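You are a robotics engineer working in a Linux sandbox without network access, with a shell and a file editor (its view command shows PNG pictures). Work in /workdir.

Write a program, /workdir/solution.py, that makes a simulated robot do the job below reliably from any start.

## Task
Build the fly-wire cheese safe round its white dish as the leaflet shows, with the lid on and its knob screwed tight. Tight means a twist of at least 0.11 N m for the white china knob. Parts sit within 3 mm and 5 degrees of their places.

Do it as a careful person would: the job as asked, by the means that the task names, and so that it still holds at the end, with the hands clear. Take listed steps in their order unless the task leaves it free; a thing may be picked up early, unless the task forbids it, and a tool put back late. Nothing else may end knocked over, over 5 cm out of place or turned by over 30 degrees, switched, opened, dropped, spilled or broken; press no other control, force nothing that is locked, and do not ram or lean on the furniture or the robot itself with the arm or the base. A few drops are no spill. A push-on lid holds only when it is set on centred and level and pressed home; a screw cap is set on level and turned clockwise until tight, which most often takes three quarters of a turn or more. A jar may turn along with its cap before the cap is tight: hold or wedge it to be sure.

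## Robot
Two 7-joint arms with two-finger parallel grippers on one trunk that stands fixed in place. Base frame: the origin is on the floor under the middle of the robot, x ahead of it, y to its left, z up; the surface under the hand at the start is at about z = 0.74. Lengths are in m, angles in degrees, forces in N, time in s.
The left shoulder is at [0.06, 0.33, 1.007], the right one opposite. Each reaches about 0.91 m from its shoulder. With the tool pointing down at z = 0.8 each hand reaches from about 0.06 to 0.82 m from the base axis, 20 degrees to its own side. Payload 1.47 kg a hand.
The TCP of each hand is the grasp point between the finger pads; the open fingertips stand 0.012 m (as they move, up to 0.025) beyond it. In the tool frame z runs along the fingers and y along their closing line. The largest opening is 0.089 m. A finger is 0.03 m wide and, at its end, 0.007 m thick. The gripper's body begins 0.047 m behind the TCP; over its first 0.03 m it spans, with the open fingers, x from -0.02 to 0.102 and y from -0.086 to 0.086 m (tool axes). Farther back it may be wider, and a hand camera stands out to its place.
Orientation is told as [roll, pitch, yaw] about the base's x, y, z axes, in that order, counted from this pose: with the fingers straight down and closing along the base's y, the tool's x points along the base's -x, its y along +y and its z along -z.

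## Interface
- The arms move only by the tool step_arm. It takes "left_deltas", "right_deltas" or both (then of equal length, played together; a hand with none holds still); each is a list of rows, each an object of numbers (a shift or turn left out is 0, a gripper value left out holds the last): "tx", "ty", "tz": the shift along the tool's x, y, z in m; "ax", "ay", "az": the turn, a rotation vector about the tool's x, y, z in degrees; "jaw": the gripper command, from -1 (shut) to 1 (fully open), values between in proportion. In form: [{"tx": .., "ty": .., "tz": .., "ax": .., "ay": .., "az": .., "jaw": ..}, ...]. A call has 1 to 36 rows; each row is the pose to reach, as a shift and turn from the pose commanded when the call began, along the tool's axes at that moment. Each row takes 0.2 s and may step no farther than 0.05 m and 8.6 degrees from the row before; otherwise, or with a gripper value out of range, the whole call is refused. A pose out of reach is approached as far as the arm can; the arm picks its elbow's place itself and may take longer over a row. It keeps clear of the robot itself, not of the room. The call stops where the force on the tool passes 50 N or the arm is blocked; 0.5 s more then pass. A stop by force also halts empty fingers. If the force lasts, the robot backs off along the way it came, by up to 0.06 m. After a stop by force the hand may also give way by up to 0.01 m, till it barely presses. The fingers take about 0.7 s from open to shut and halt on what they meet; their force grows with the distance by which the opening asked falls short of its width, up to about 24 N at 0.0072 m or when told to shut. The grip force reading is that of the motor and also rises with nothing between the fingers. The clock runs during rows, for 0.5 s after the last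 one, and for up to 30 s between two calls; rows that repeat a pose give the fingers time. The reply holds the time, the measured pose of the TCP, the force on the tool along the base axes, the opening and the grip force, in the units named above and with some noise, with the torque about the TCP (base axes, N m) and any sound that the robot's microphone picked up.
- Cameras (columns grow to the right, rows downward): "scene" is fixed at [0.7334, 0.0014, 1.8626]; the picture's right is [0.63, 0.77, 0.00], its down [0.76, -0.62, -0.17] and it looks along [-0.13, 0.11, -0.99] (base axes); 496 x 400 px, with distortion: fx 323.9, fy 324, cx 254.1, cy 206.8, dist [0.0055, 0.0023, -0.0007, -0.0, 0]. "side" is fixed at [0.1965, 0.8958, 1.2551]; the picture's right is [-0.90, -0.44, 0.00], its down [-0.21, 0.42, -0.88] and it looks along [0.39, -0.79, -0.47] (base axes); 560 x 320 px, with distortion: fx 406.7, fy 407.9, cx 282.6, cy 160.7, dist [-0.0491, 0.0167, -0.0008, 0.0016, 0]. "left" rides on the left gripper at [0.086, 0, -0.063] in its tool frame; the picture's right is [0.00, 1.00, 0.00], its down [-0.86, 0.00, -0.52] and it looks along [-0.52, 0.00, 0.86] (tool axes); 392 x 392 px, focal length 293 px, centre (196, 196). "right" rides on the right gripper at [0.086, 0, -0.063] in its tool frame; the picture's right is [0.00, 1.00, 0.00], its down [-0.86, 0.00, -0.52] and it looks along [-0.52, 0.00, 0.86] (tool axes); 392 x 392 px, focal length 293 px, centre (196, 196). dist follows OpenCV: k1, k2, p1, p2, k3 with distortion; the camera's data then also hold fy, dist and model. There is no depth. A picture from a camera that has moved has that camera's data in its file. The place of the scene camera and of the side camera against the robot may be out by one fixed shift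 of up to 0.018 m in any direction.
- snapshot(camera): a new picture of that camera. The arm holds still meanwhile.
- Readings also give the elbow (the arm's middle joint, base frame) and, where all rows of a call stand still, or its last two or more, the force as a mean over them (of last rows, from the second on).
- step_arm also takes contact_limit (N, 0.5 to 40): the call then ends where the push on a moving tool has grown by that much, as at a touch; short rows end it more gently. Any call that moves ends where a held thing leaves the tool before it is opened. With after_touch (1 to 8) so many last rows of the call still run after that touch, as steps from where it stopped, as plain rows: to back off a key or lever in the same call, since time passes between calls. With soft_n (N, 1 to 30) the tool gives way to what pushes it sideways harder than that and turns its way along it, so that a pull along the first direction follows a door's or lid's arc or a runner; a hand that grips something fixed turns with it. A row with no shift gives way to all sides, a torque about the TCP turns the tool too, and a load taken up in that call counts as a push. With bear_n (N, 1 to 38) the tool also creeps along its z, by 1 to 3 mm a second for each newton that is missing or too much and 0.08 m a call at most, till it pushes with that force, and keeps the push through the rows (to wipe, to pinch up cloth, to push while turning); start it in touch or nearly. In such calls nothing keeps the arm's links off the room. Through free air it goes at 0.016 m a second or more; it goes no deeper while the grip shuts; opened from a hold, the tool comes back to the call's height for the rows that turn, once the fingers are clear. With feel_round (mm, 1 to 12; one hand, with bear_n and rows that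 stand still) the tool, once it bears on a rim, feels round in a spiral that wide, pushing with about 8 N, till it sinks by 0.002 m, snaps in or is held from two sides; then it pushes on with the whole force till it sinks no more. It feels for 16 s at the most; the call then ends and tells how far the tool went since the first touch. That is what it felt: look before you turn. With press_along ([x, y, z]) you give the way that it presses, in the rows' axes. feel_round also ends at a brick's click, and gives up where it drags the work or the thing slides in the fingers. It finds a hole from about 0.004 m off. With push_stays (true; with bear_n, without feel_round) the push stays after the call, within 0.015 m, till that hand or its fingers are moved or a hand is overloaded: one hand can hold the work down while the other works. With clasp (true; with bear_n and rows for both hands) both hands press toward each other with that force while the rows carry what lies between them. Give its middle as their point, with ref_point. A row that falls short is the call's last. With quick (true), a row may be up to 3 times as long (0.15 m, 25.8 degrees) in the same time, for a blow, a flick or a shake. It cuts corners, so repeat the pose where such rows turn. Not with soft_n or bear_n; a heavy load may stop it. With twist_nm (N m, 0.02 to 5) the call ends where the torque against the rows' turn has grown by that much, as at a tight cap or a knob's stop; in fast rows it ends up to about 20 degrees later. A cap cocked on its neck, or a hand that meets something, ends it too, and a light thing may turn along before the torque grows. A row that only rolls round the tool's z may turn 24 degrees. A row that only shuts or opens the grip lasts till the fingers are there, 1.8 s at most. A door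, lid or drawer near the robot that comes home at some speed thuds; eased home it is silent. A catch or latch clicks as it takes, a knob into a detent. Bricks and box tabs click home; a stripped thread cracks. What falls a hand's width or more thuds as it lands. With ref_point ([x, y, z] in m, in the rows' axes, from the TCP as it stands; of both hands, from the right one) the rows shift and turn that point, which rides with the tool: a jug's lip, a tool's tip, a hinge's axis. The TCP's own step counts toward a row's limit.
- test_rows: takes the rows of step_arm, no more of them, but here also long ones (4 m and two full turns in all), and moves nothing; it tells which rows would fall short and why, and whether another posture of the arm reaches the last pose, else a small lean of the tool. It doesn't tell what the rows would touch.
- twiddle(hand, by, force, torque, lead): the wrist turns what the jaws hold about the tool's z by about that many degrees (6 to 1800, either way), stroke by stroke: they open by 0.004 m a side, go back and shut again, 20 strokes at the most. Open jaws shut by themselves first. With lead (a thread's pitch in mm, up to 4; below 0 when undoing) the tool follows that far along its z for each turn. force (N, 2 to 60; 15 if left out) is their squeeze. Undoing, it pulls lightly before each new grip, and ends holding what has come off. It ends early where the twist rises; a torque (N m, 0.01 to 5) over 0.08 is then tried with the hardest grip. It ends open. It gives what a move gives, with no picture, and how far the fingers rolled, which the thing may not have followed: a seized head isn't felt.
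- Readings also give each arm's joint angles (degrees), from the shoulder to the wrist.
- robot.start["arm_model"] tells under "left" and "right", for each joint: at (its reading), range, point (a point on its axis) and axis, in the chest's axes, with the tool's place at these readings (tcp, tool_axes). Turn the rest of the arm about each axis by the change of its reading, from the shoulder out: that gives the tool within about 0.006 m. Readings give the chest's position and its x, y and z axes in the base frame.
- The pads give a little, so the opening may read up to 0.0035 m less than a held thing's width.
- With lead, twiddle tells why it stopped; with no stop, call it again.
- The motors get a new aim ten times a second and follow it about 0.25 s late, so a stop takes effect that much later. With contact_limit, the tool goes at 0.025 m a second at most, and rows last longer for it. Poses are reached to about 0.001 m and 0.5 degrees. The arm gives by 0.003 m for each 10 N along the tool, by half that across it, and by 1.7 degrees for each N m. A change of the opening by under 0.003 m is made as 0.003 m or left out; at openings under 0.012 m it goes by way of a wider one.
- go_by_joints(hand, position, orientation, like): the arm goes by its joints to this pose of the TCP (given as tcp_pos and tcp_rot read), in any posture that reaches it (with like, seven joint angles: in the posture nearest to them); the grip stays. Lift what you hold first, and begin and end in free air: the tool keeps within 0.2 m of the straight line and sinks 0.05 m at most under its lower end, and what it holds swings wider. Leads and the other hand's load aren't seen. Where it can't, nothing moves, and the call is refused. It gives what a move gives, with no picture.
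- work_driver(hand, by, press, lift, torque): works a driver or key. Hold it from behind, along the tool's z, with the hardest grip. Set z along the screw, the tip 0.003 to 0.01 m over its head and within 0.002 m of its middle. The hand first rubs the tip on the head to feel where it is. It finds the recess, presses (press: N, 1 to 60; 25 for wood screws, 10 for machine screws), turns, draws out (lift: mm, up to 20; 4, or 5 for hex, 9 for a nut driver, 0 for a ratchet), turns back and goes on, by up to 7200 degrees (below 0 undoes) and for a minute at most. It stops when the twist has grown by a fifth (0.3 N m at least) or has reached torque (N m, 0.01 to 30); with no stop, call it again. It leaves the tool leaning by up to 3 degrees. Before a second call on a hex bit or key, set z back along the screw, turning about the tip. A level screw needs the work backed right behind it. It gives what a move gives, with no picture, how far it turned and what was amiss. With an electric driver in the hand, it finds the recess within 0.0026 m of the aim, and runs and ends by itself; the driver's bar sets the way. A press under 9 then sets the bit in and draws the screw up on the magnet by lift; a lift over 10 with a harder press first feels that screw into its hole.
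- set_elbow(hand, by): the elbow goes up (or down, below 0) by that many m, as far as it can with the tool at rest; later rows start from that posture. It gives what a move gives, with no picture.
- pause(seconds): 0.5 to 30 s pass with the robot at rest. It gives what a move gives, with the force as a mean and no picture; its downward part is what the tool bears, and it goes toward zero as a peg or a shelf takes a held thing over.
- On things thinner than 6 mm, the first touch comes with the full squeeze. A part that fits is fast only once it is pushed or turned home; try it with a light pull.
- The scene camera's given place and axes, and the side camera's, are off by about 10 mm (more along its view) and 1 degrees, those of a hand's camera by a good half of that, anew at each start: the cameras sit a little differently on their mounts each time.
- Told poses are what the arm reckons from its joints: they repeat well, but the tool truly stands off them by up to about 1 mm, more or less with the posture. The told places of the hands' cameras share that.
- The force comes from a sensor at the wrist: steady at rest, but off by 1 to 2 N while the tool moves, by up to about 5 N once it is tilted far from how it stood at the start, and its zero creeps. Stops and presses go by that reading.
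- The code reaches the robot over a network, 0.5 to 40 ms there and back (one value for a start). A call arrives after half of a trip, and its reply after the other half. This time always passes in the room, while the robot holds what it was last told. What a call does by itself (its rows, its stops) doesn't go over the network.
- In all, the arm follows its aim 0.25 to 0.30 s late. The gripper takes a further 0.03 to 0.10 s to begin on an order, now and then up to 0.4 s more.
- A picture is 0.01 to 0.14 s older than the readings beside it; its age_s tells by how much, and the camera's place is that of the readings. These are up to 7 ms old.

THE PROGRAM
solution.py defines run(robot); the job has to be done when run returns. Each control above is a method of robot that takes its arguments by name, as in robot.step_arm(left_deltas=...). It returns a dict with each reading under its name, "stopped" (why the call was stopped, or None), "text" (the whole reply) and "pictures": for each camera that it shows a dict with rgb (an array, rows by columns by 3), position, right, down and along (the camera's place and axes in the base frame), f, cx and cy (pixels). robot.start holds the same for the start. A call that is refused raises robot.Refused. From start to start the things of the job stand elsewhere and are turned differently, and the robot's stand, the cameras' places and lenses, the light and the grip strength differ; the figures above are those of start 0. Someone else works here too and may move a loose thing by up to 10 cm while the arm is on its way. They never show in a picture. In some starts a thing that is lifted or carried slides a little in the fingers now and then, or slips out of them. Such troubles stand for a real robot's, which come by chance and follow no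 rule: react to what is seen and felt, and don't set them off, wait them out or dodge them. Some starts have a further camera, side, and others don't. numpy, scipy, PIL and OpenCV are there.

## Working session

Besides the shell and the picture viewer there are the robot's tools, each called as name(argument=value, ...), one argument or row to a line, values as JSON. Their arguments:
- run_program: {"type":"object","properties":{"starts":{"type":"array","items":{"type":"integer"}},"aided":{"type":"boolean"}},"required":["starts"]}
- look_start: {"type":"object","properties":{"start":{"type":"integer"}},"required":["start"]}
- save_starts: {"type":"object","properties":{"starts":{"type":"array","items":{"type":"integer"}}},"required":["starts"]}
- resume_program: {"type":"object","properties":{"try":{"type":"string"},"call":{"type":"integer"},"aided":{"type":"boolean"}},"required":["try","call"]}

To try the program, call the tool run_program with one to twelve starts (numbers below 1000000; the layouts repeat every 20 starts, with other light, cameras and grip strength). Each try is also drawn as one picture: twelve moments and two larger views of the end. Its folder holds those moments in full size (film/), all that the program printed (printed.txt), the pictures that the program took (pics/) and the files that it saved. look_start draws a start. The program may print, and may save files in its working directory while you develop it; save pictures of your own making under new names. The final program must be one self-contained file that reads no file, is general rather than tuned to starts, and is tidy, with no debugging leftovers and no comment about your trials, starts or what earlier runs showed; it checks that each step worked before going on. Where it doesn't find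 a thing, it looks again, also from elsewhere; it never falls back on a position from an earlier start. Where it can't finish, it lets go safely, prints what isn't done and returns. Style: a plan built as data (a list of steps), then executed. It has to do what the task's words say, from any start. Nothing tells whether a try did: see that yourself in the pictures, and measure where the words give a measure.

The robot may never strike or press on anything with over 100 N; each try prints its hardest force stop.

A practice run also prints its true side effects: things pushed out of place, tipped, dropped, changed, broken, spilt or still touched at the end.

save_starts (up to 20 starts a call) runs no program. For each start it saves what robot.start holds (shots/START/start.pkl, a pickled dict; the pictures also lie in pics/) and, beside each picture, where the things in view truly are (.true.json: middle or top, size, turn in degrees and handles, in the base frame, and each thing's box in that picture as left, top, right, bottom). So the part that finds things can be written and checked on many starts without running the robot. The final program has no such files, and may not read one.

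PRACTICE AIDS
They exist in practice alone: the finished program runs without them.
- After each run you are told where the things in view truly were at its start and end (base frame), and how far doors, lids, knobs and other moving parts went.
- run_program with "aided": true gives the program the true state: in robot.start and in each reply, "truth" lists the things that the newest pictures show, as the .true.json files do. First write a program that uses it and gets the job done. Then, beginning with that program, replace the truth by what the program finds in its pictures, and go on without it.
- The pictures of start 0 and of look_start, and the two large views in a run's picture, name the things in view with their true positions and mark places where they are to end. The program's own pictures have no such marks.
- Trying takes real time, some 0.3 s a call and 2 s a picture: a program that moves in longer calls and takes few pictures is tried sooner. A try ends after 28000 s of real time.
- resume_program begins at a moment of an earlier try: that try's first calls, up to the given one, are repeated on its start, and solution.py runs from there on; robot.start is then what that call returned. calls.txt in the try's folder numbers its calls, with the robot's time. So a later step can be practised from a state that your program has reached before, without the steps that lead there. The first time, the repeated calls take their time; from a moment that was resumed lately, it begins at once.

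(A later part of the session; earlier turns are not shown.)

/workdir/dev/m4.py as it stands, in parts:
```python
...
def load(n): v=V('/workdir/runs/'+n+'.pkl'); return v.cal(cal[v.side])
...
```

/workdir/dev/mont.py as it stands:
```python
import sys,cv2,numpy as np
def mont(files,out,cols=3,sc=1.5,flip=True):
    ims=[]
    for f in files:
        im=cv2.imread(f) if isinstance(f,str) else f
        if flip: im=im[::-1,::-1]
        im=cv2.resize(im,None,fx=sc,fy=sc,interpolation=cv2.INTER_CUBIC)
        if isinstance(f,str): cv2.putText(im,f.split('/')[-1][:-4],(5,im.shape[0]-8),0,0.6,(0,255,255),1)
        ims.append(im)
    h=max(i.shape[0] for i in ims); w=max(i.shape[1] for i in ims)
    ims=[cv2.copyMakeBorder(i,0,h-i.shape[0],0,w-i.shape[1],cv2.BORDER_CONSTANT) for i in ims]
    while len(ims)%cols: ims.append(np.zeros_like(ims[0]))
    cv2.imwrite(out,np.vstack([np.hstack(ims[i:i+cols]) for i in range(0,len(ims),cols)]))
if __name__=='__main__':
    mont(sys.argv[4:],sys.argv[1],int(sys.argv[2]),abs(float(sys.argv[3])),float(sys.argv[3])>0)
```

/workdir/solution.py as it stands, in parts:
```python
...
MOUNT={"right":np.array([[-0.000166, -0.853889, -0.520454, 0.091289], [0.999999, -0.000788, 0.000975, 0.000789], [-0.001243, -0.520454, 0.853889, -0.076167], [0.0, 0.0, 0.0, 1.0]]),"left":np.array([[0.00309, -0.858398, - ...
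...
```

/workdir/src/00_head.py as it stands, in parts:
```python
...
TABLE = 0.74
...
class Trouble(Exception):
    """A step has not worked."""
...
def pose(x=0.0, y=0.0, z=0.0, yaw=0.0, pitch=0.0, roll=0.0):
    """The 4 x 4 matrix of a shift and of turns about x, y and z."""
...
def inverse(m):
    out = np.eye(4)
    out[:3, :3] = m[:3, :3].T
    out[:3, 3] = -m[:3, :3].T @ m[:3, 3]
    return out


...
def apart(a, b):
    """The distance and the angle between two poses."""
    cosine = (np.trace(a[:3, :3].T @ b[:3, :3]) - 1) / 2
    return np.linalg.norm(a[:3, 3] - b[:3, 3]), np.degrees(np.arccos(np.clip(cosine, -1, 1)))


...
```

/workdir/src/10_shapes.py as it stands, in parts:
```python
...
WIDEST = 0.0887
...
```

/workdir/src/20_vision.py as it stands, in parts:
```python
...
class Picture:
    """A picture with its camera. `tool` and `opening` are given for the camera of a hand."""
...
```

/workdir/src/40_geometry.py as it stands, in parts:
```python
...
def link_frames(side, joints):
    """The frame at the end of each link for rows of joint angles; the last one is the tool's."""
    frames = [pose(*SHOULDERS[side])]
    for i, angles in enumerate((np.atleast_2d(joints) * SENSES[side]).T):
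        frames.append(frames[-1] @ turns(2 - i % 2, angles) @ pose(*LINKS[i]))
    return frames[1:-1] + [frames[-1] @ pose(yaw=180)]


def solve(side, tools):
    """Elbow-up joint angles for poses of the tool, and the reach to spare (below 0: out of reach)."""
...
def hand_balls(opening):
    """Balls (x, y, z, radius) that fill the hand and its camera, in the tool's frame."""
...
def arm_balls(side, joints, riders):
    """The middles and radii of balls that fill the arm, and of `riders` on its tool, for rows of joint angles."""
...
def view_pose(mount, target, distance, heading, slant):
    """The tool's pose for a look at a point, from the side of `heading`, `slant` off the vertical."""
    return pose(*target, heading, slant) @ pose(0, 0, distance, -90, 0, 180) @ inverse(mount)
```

View /workdir/pics/lay.png

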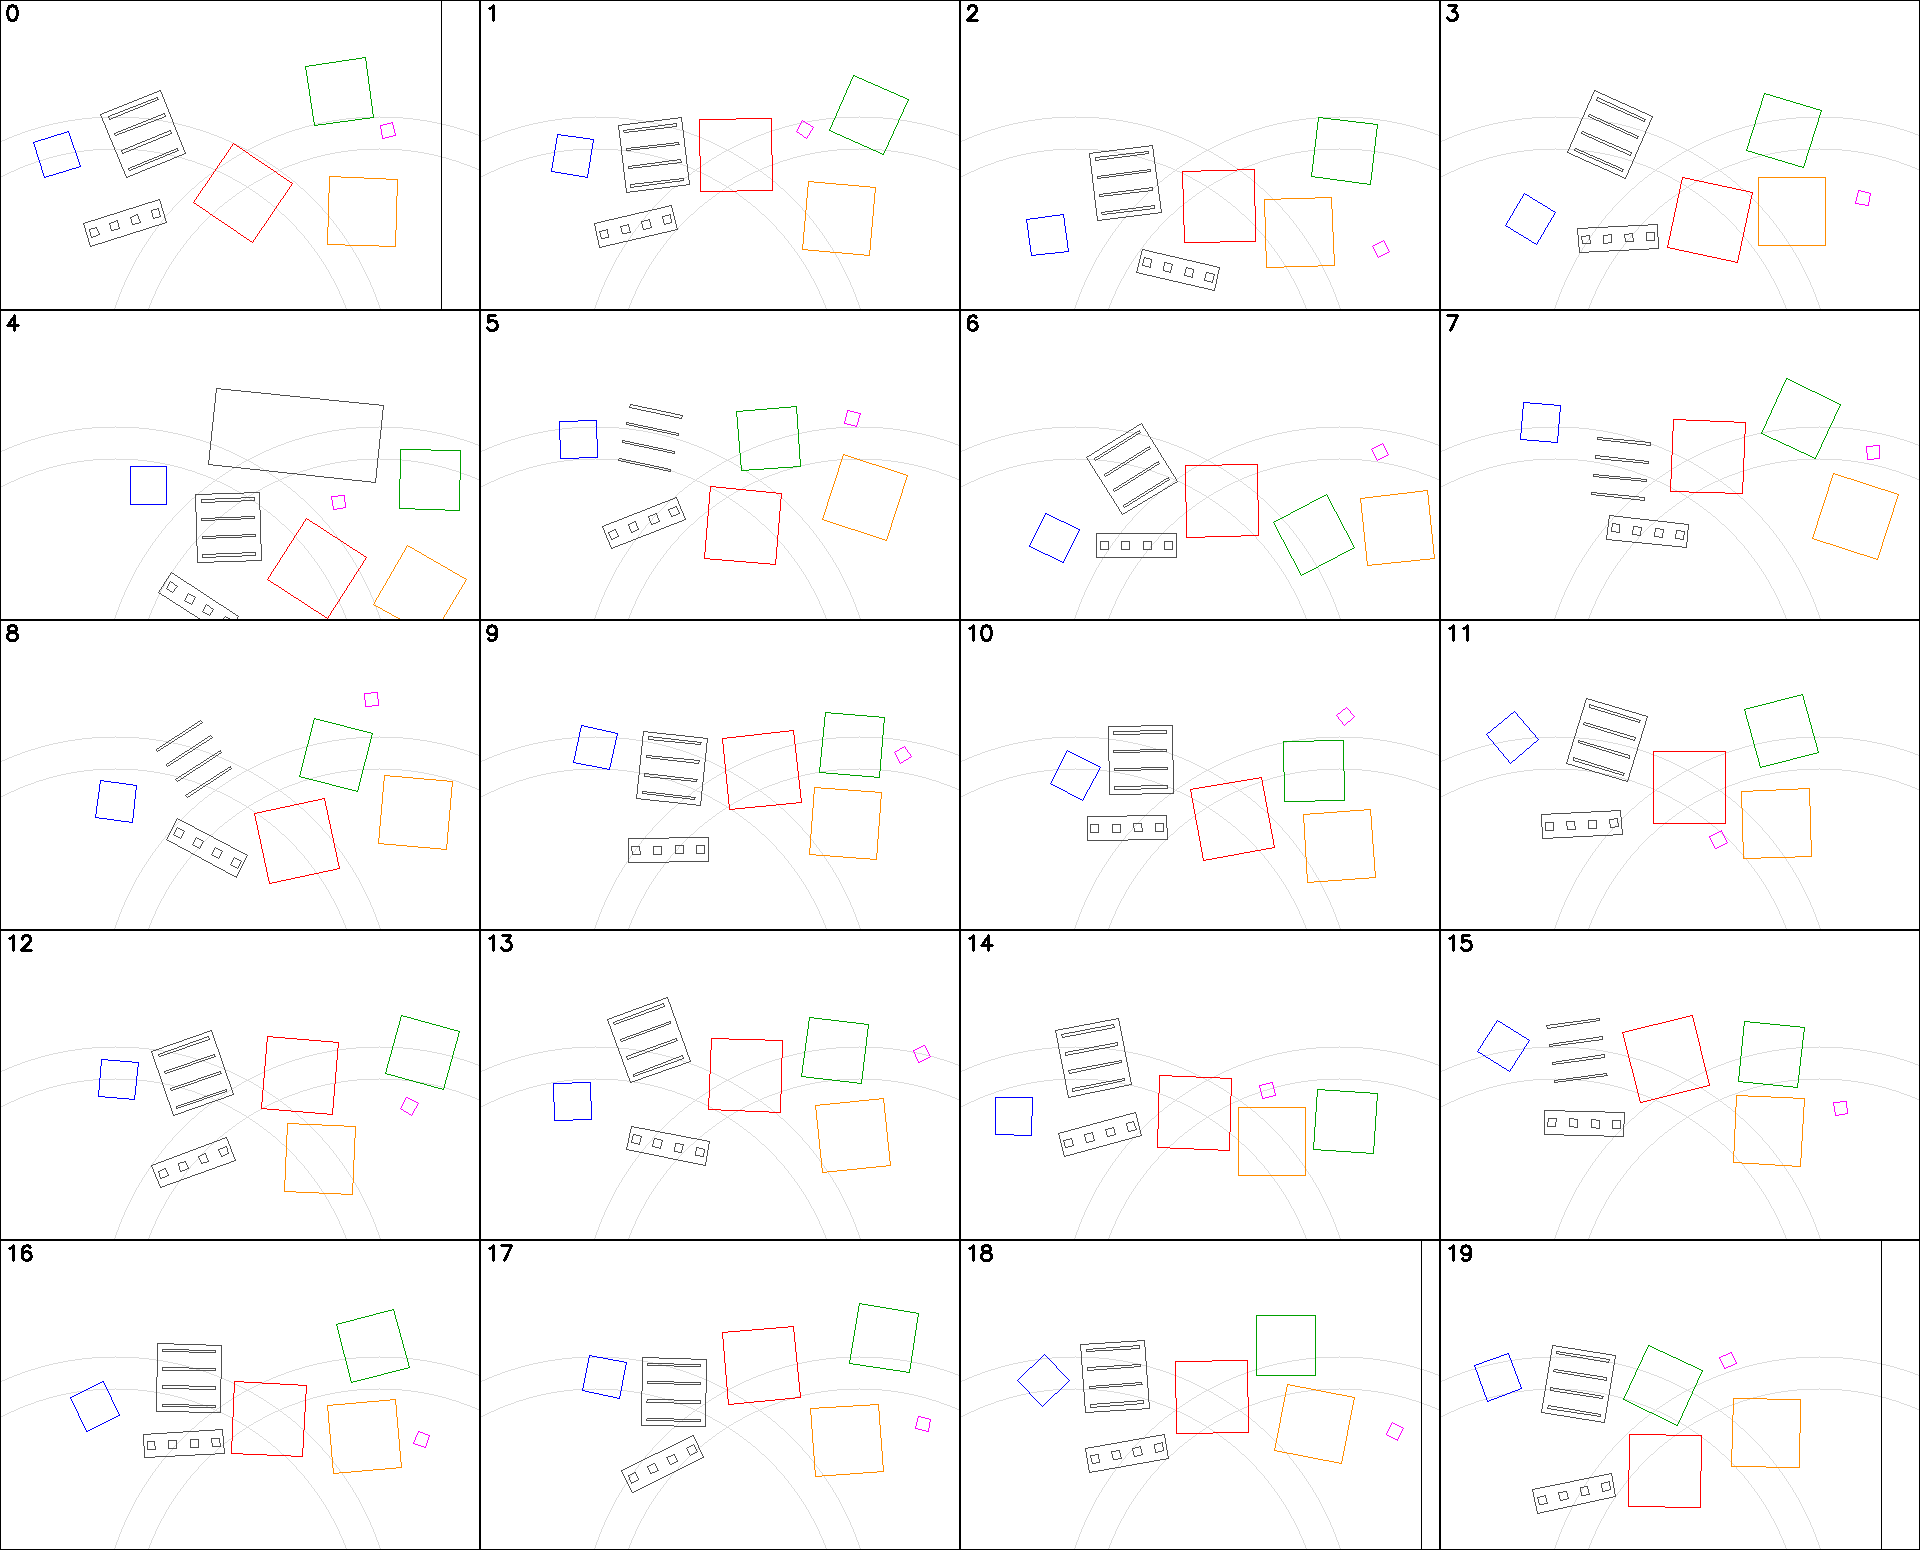

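```bash
cd /workdir; sed -i 's/^BASE_TOP, RECESS_DEPTH, RECESS_RADIUS, PITCH = .*/BASE_TOP, RECESS_DEPTH, RECESS_RADIUS, PITCH = 0.022, 0.006, 0.0305, 0.072/; s/^POST_LENGTH, TENON, PEG = .*/POST_LENGTH, TENON, PEG = 0.105, 0.016, 0.01/' src/10_shapes.py
cat > src/50_arm.py <<'EOF'
# ------------------------------------------------------------------------------------------ arms

class Arm:
    """One arm: its readings, the pose that it was last told to take and its camera's place on the tool."""

    def __init__(self, robot, side):
        self.robot, self.side, self.mount = robot, side, MOUNT
        self.read(robot.start)
        self.aim = self.tool

    def read(self, reply):
        roll, pitch, yaw = reply[self.side + "_tcp_rot"]
        self.tool = pose(*reply[self.side + "_tcp_pos"], yaw, pitch, roll) @ DOWN
        self.joints, self.force, self.torque = (np.array(reply[f"{self.side}_{name}"], float)
                                                for name in ("joint angles", "contact_force", "wrist_torque"))
        self.opening, self.stopped = reply[self.side + "_opening"], reply.get("stopped")
        self.reply = reply

    def play(self, rows, goal, **options):
        """Plays rows that lead to `goal`; tells whether they ran to their end."""
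        self.read(self.robot.step_arm(**{self.side + "_deltas": rows}, **options))
        arrived = not self.stopped and "bear_n" not in options and apart(self.tool, goal)[0] < 0.005
        self.aim = goal if arrived else self.tool
        return arrived

    def slide(self, goal, step=0.03, turn=7.0, **options):
        """Moves straight to a pose; tells whether it got there."""
        way = inverse(self.aim) @ goal
        twist = Rotation.from_matrix(way[:3, :3]).as_rotvec(degrees=True)
        count = int(np.clip(np.ceil(max(np.linalg.norm(way[:3, 3]) / step, np.linalg.norm(twist) / turn)), 1, 36))
        rows = [dict(zip(("tx", "ty", "tz", "ax", "ay", "az"), map(float, np.r_[way[:3, 3], twist] * (i + 1) / count)))
                for i in range(count)]
        return self.play(rows, goal, **options)

    def swing(self, goal):
        """Goes to a pose by the joints."""
        angles = Rotation.from_matrix((goal @ DOWN)[:3, :3]).as_euler("xyz", degrees=True)
        self.read(self.robot.go_by_joints(hand=self.side, position=goal[:3, 3].tolist(), orientation=angles.tolist(),
                                          like=solve(self.side, goal)[0][0].tolist()))
        self.aim = self.tool if self.stopped else goal
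        if self.stopped:
            raise Trouble(f"the {self.side} arm was stopped on its way")

    def jaws(self, opening):
        self.play([{"jaw": float(np.clip(2 * opening / WIDEST - 1, -1, 1))}] * 2, self.aim)

    def rest(self, seconds=0.5):
        self.read(self.robot.pause(seconds=seconds))

    def look(self):
        self.rest()
        data = self.robot.snapshot(camera=self.side)["pictures"][self.side]
        return Picture(data, self.tool @ self.mount, self.tool, self.opening)
EOF
cat > dev/expS.py <<'EOF'


import pickle
def keep(arm, name):
    arm.rest(); r = arm.robot.snapshot(camera=arm.side); r['last'] = {k: v for k, v in arm.reply.items() if k != 'truth'}
    r.pop('truth', None); pickle.dump(r, open(name + '.pkl', 'wb'))
def run(robot):
    arms = {s: Arm(robot, s) for s in ('left', 'right')}
    park = {s: link_frames(s, [0, -50, 0, 120, 0, 60, -90])[-1][0] for s in arms}
    base = [t for t in robot.start['truth'] if 'base' in t['name']][0]
    pickle.dump(robot.start, open('start.pkl', 'wb'))
    for s, a in arms.items():
        a.swing(park[s]); print(s, a.joints, a.reply['time'])
    r = robot.snapshot(camera='scene'); pickle.dump(r, open('scene.pkl', 'wb'))
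    for s, a in arms.items():
        g = 1 if s == 'left' else -1
        for i, (t, h, sl) in enumerate([((0.6, 0.28 * g), 0, -5), ((0.55, 0.05 * g), -90 * g, 0), ((0.55, 0.27 * g), 90 * g, 0)]):
            a.swing(view_pose(MOUNT, (*t, TABLE), 0.55, h, sl)); keep(a, f'{s}{i}'); print(s, i, a.joints, a.reply['time'])
        c = np.array(base['centre']); rad = np.degrees(np.arctan2(c[1] - SHOULDERS[s][1], c[0] - 0.06))
        for i, (h, w) in enumerate([(70, 0.05), (0, 0.03), (-70, 0.012)]):
            for sl in (10, 0, 20, -10, 30):
                T = view_pose(MOUNT, c, 0.33, rad + h * g, -sl)
                if solve(s, T)[1][0] > 0.008:
                    a.swing(T); a.jaws(w); keep(a, f'{s}{3+i}'); print(s, 3 + i, sl, a.joints, T[:3, 3], a.reply['time']); break
        a.swing(park[s])
EOF
cat > dev/t.py <<'EOF'
from lib import *
for s in range(20):
    tr=json.load(open(f'/workdir/shots/{s}/pics/000_scene.true.json'))['things']; c=np.array([t for t in tr if 'base' in t['name']][0]['centre'])
    out=[]
    for side,g in(('left',1),('right',-1)):
        rad = np.degrees(np.arctan2(c[1] - SHOULDERS[side][1], c[0] - 0.06))
        for h in (70,0,-70):
            for sl in (10,0,20,-10,30):
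                T=view_pose(MOUNT,c,0.33,rad+h*g,-sl); q,m=solve(side,T)
                if m[0]>0.008:
                    mid,r=arm_balls(side,q,hand_balls(0.05)); out.append(f'{sl} z{T[2,3]:.2f} y{(mid[0,:,1]-r).min():.2f} x{(mid[0,:,0]+r).max():.2f}'); break
            else: out.append('none')
    print(s,*out,sep=' | ')
EOF
cd dev; python3 t.py
```

```text
0 | 10 z0.97 y-0.19 x0.54 | 0 z0.98 y-0.01 x0.59 | 10 z0.97 y0.05 x0.67 | 10 z0.97 y-0.37 x0.54 | 0 z0.98 y-0.40 x0.59 | 10 z0.97 y-0.40 x0.68
1 | 10 z0.97 y-0.23 x0.64 | 0 z0.98 y-0.05 x0.68 | 10 z0.97 y0.02 x0.76 | 10 z0.97 y-0.36 x0.64 | 0 z0.98 y-0.40 x0.68 | 10 z0.97 y-0.41 x0.75
2 | 10 z0.97 y-0.21 x0.50 | 0 z0.98 y-0.05 x0.56 | 10 z0.97 y0.01 x0.66 | 10 z0.97 y-0.38 x0.51 | 0 z0.98 y-0.41 x0.56 | 10 z0.97 y-0.41 x0.64
3 | 10 z0.97 y-0.22 x0.47 | 0 z0.98 y-0.08 x0.52 | 10 z0.97 y-0.02 x0.64 | 10 z0.97 y-0.39 x0.47 | 0 z0.98 y-0.43 x0.52 | 10 z0.97 y-0.41 x0.60
4 | 10 z0.97 y-0.29 x0.37 | 0 z0.98 y-0.20 x0.43 | 10 z0.97 y-0.15 x0.59 | 10 z0.97 y-0.44 x0.38 | -10 z0.99 y-0.47 x0.48 | 10 z0.97 y-0.48 x0.48
5 | 10 z0.97 y-0.21 x0.48 | 0 z0.98 y-0.06 x0.53 | 10 z0.97 y-0.00 x0.64 | 10 z0.97 y-0.39 x0.48 | 0 z0.98 y-0.42 x0.53 | 10 z0.97 y-0.41 x0.62
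6 | 10 z0.97 y-0.22 x0.54 | 0 z0.98 y-0.06 x0.59 | 10 z0.97 y-0.00 x0.69 | 10 z0.97 y-0.37 x0.55 | 0 z0.98 y-0.41 x0.59 | 10 z0.97 y-0.41 x0.67
7 | 10 z0.97 y-0.25 x0.66 | 0 z0.98 y-0.08 x0.70 | 10 z0.97 y-0.01 x0.78 | 10 z0.97 y-0.36 x0.67 | 0 z0.98 y-0.40 x0.70 | 10 z0.97 y-0.41 x0.76
8 | 10 z0.97 y-0.27 x0.46 | 0 z0.98 y-0.15 x0.52 | 10 z0.97 y-0.09 x0.65 | 10 z0.97 y-0.40 x0.48 | 0 z0.98 y-0.45 x0.52 | 10 z0.97 y-0.43 x0.58
9 | 10 z0.97 y-0.28 x0.65 | 0 z0.98 y-0.11 x0.70 | 10 z0.97 y-0.05 x0.79 | 10 z0.97 y-0.37 x0.66 | 0 z0.98 y-0.40 x0.69 | 10 z0.97 y-0.41 x0.75
10 | 10 z0.97 y-0.24 x0.52 | 0 z0.98 y-0.09 x0.57 | 10 z0.97 y-0.03 x0.68 | 10 z0.97 y-0.38 x0.53 | 0 z0.98 y-0.41 x0.57 | 10 z0.97 y-0.41 x0.64
11 | 10 z0.97 y-0.21 x0.61 | 0 z0.98 y-0.03 x0.65 | 10 z0.97 y0.03 x0.73 | 10 z0.97 y-0.36 x0.61 | 0 z0.98 y-0.40 x0.65 | 10 z0.97 y-0.40 x0.72
12 | none | 0 z0.98 y-0.16 x0.71 | none | 10 z0.97 y-0.37 x0.68 | 0 z0.98 y-0.40 x0.71 | 10 z0.97 y-0.44 x0.75
13 | 10 z0.97 y-0.25 x0.66 | 0 z0.98 y-0.07 x0.71 | 10 z0.97 y-0.01 x0.79 | 10 z0.97 y-0.36 x0.67 | 0 z0.98 y-0.40 x0.71 | 10 z0.97 y-0.41 x0.77
14 | 10 z0.97 y-0.18 x0.57 | 0 z0.98 y0.00 x0.61 | 10 z0.97 y0.07 x0.68 | 10 z0.97 y-0.36 x0.56 | 0 z0.98 y-0.40 x0.61 | 10 z0.97 y-0.40 x0.70
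15 | 10 z0.97 y-0.18 x0.71 | 0 z0.98 y0.01 x0.75 | 10 z0.97 y0.09 x0.81 | none | 0 z0.98 y-0.38 x0.75 | none
16 | 10 z0.97 y-0.24 x0.57 | 0 z0.98 y-0.08 x0.62 | 10 z0.97 y-0.02 x0.72 | 10 z0.97 y-0.37 x0.58 | 0 z0.98 y-0.41 x0.62 | 10 z0.97 y-0.41 x0.69
17 | none | 0 z0.98 y-0.11 x0.76 | none | 10 z0.97 y-0.36 x0.72 | 0 z0.98 y-0.40 x0.76 | 10 z0.97 y-0.41 x0.81
18 | 10 z0.97 y-0.22 x0.63 | 0 z0.98 y-0.04 x0.68 | 10 z0.97 y0.03 x0.75 | 10 z0.97 y-0.36 x0.63 | 0 z0.98 y-0.40 x0.68 | 10 z0.97 y-0.40 x0.75
19 | 10 z0.97 y-0.14 x0.45 | 0 z0.98 y0.03 x0.49 | 10 z0.97 y0.09 x0.58 | 10 z0.97 y-0.38 x0.44 | 0 z0.98 y-0.41 x0.49 | 10 z0.97 y-0.40 x0.62
```

```bash
cd /workdir; cat > dev/build.sh <<'EOF'
#!/bin/bash
# usage: build.sh [experiment file]
cd /workdir; python3 - "$@" <<'PY'
import glob,sys,re
parts=[open(f).read().strip('\n') for f in sorted(glob.glob('src/*.py'))]+[open(f).read().strip('\n') for f in sys.argv[1:]]
open('solution.py','w').write('\n\n\n'.join(parts)+'\n')
PY
python3 -m py_compile solution.py && wc -l solution.py
EOF
chmod +x dev/build.sh; dev/build.sh dev/expS.py
```

```text
602 solution.py
```

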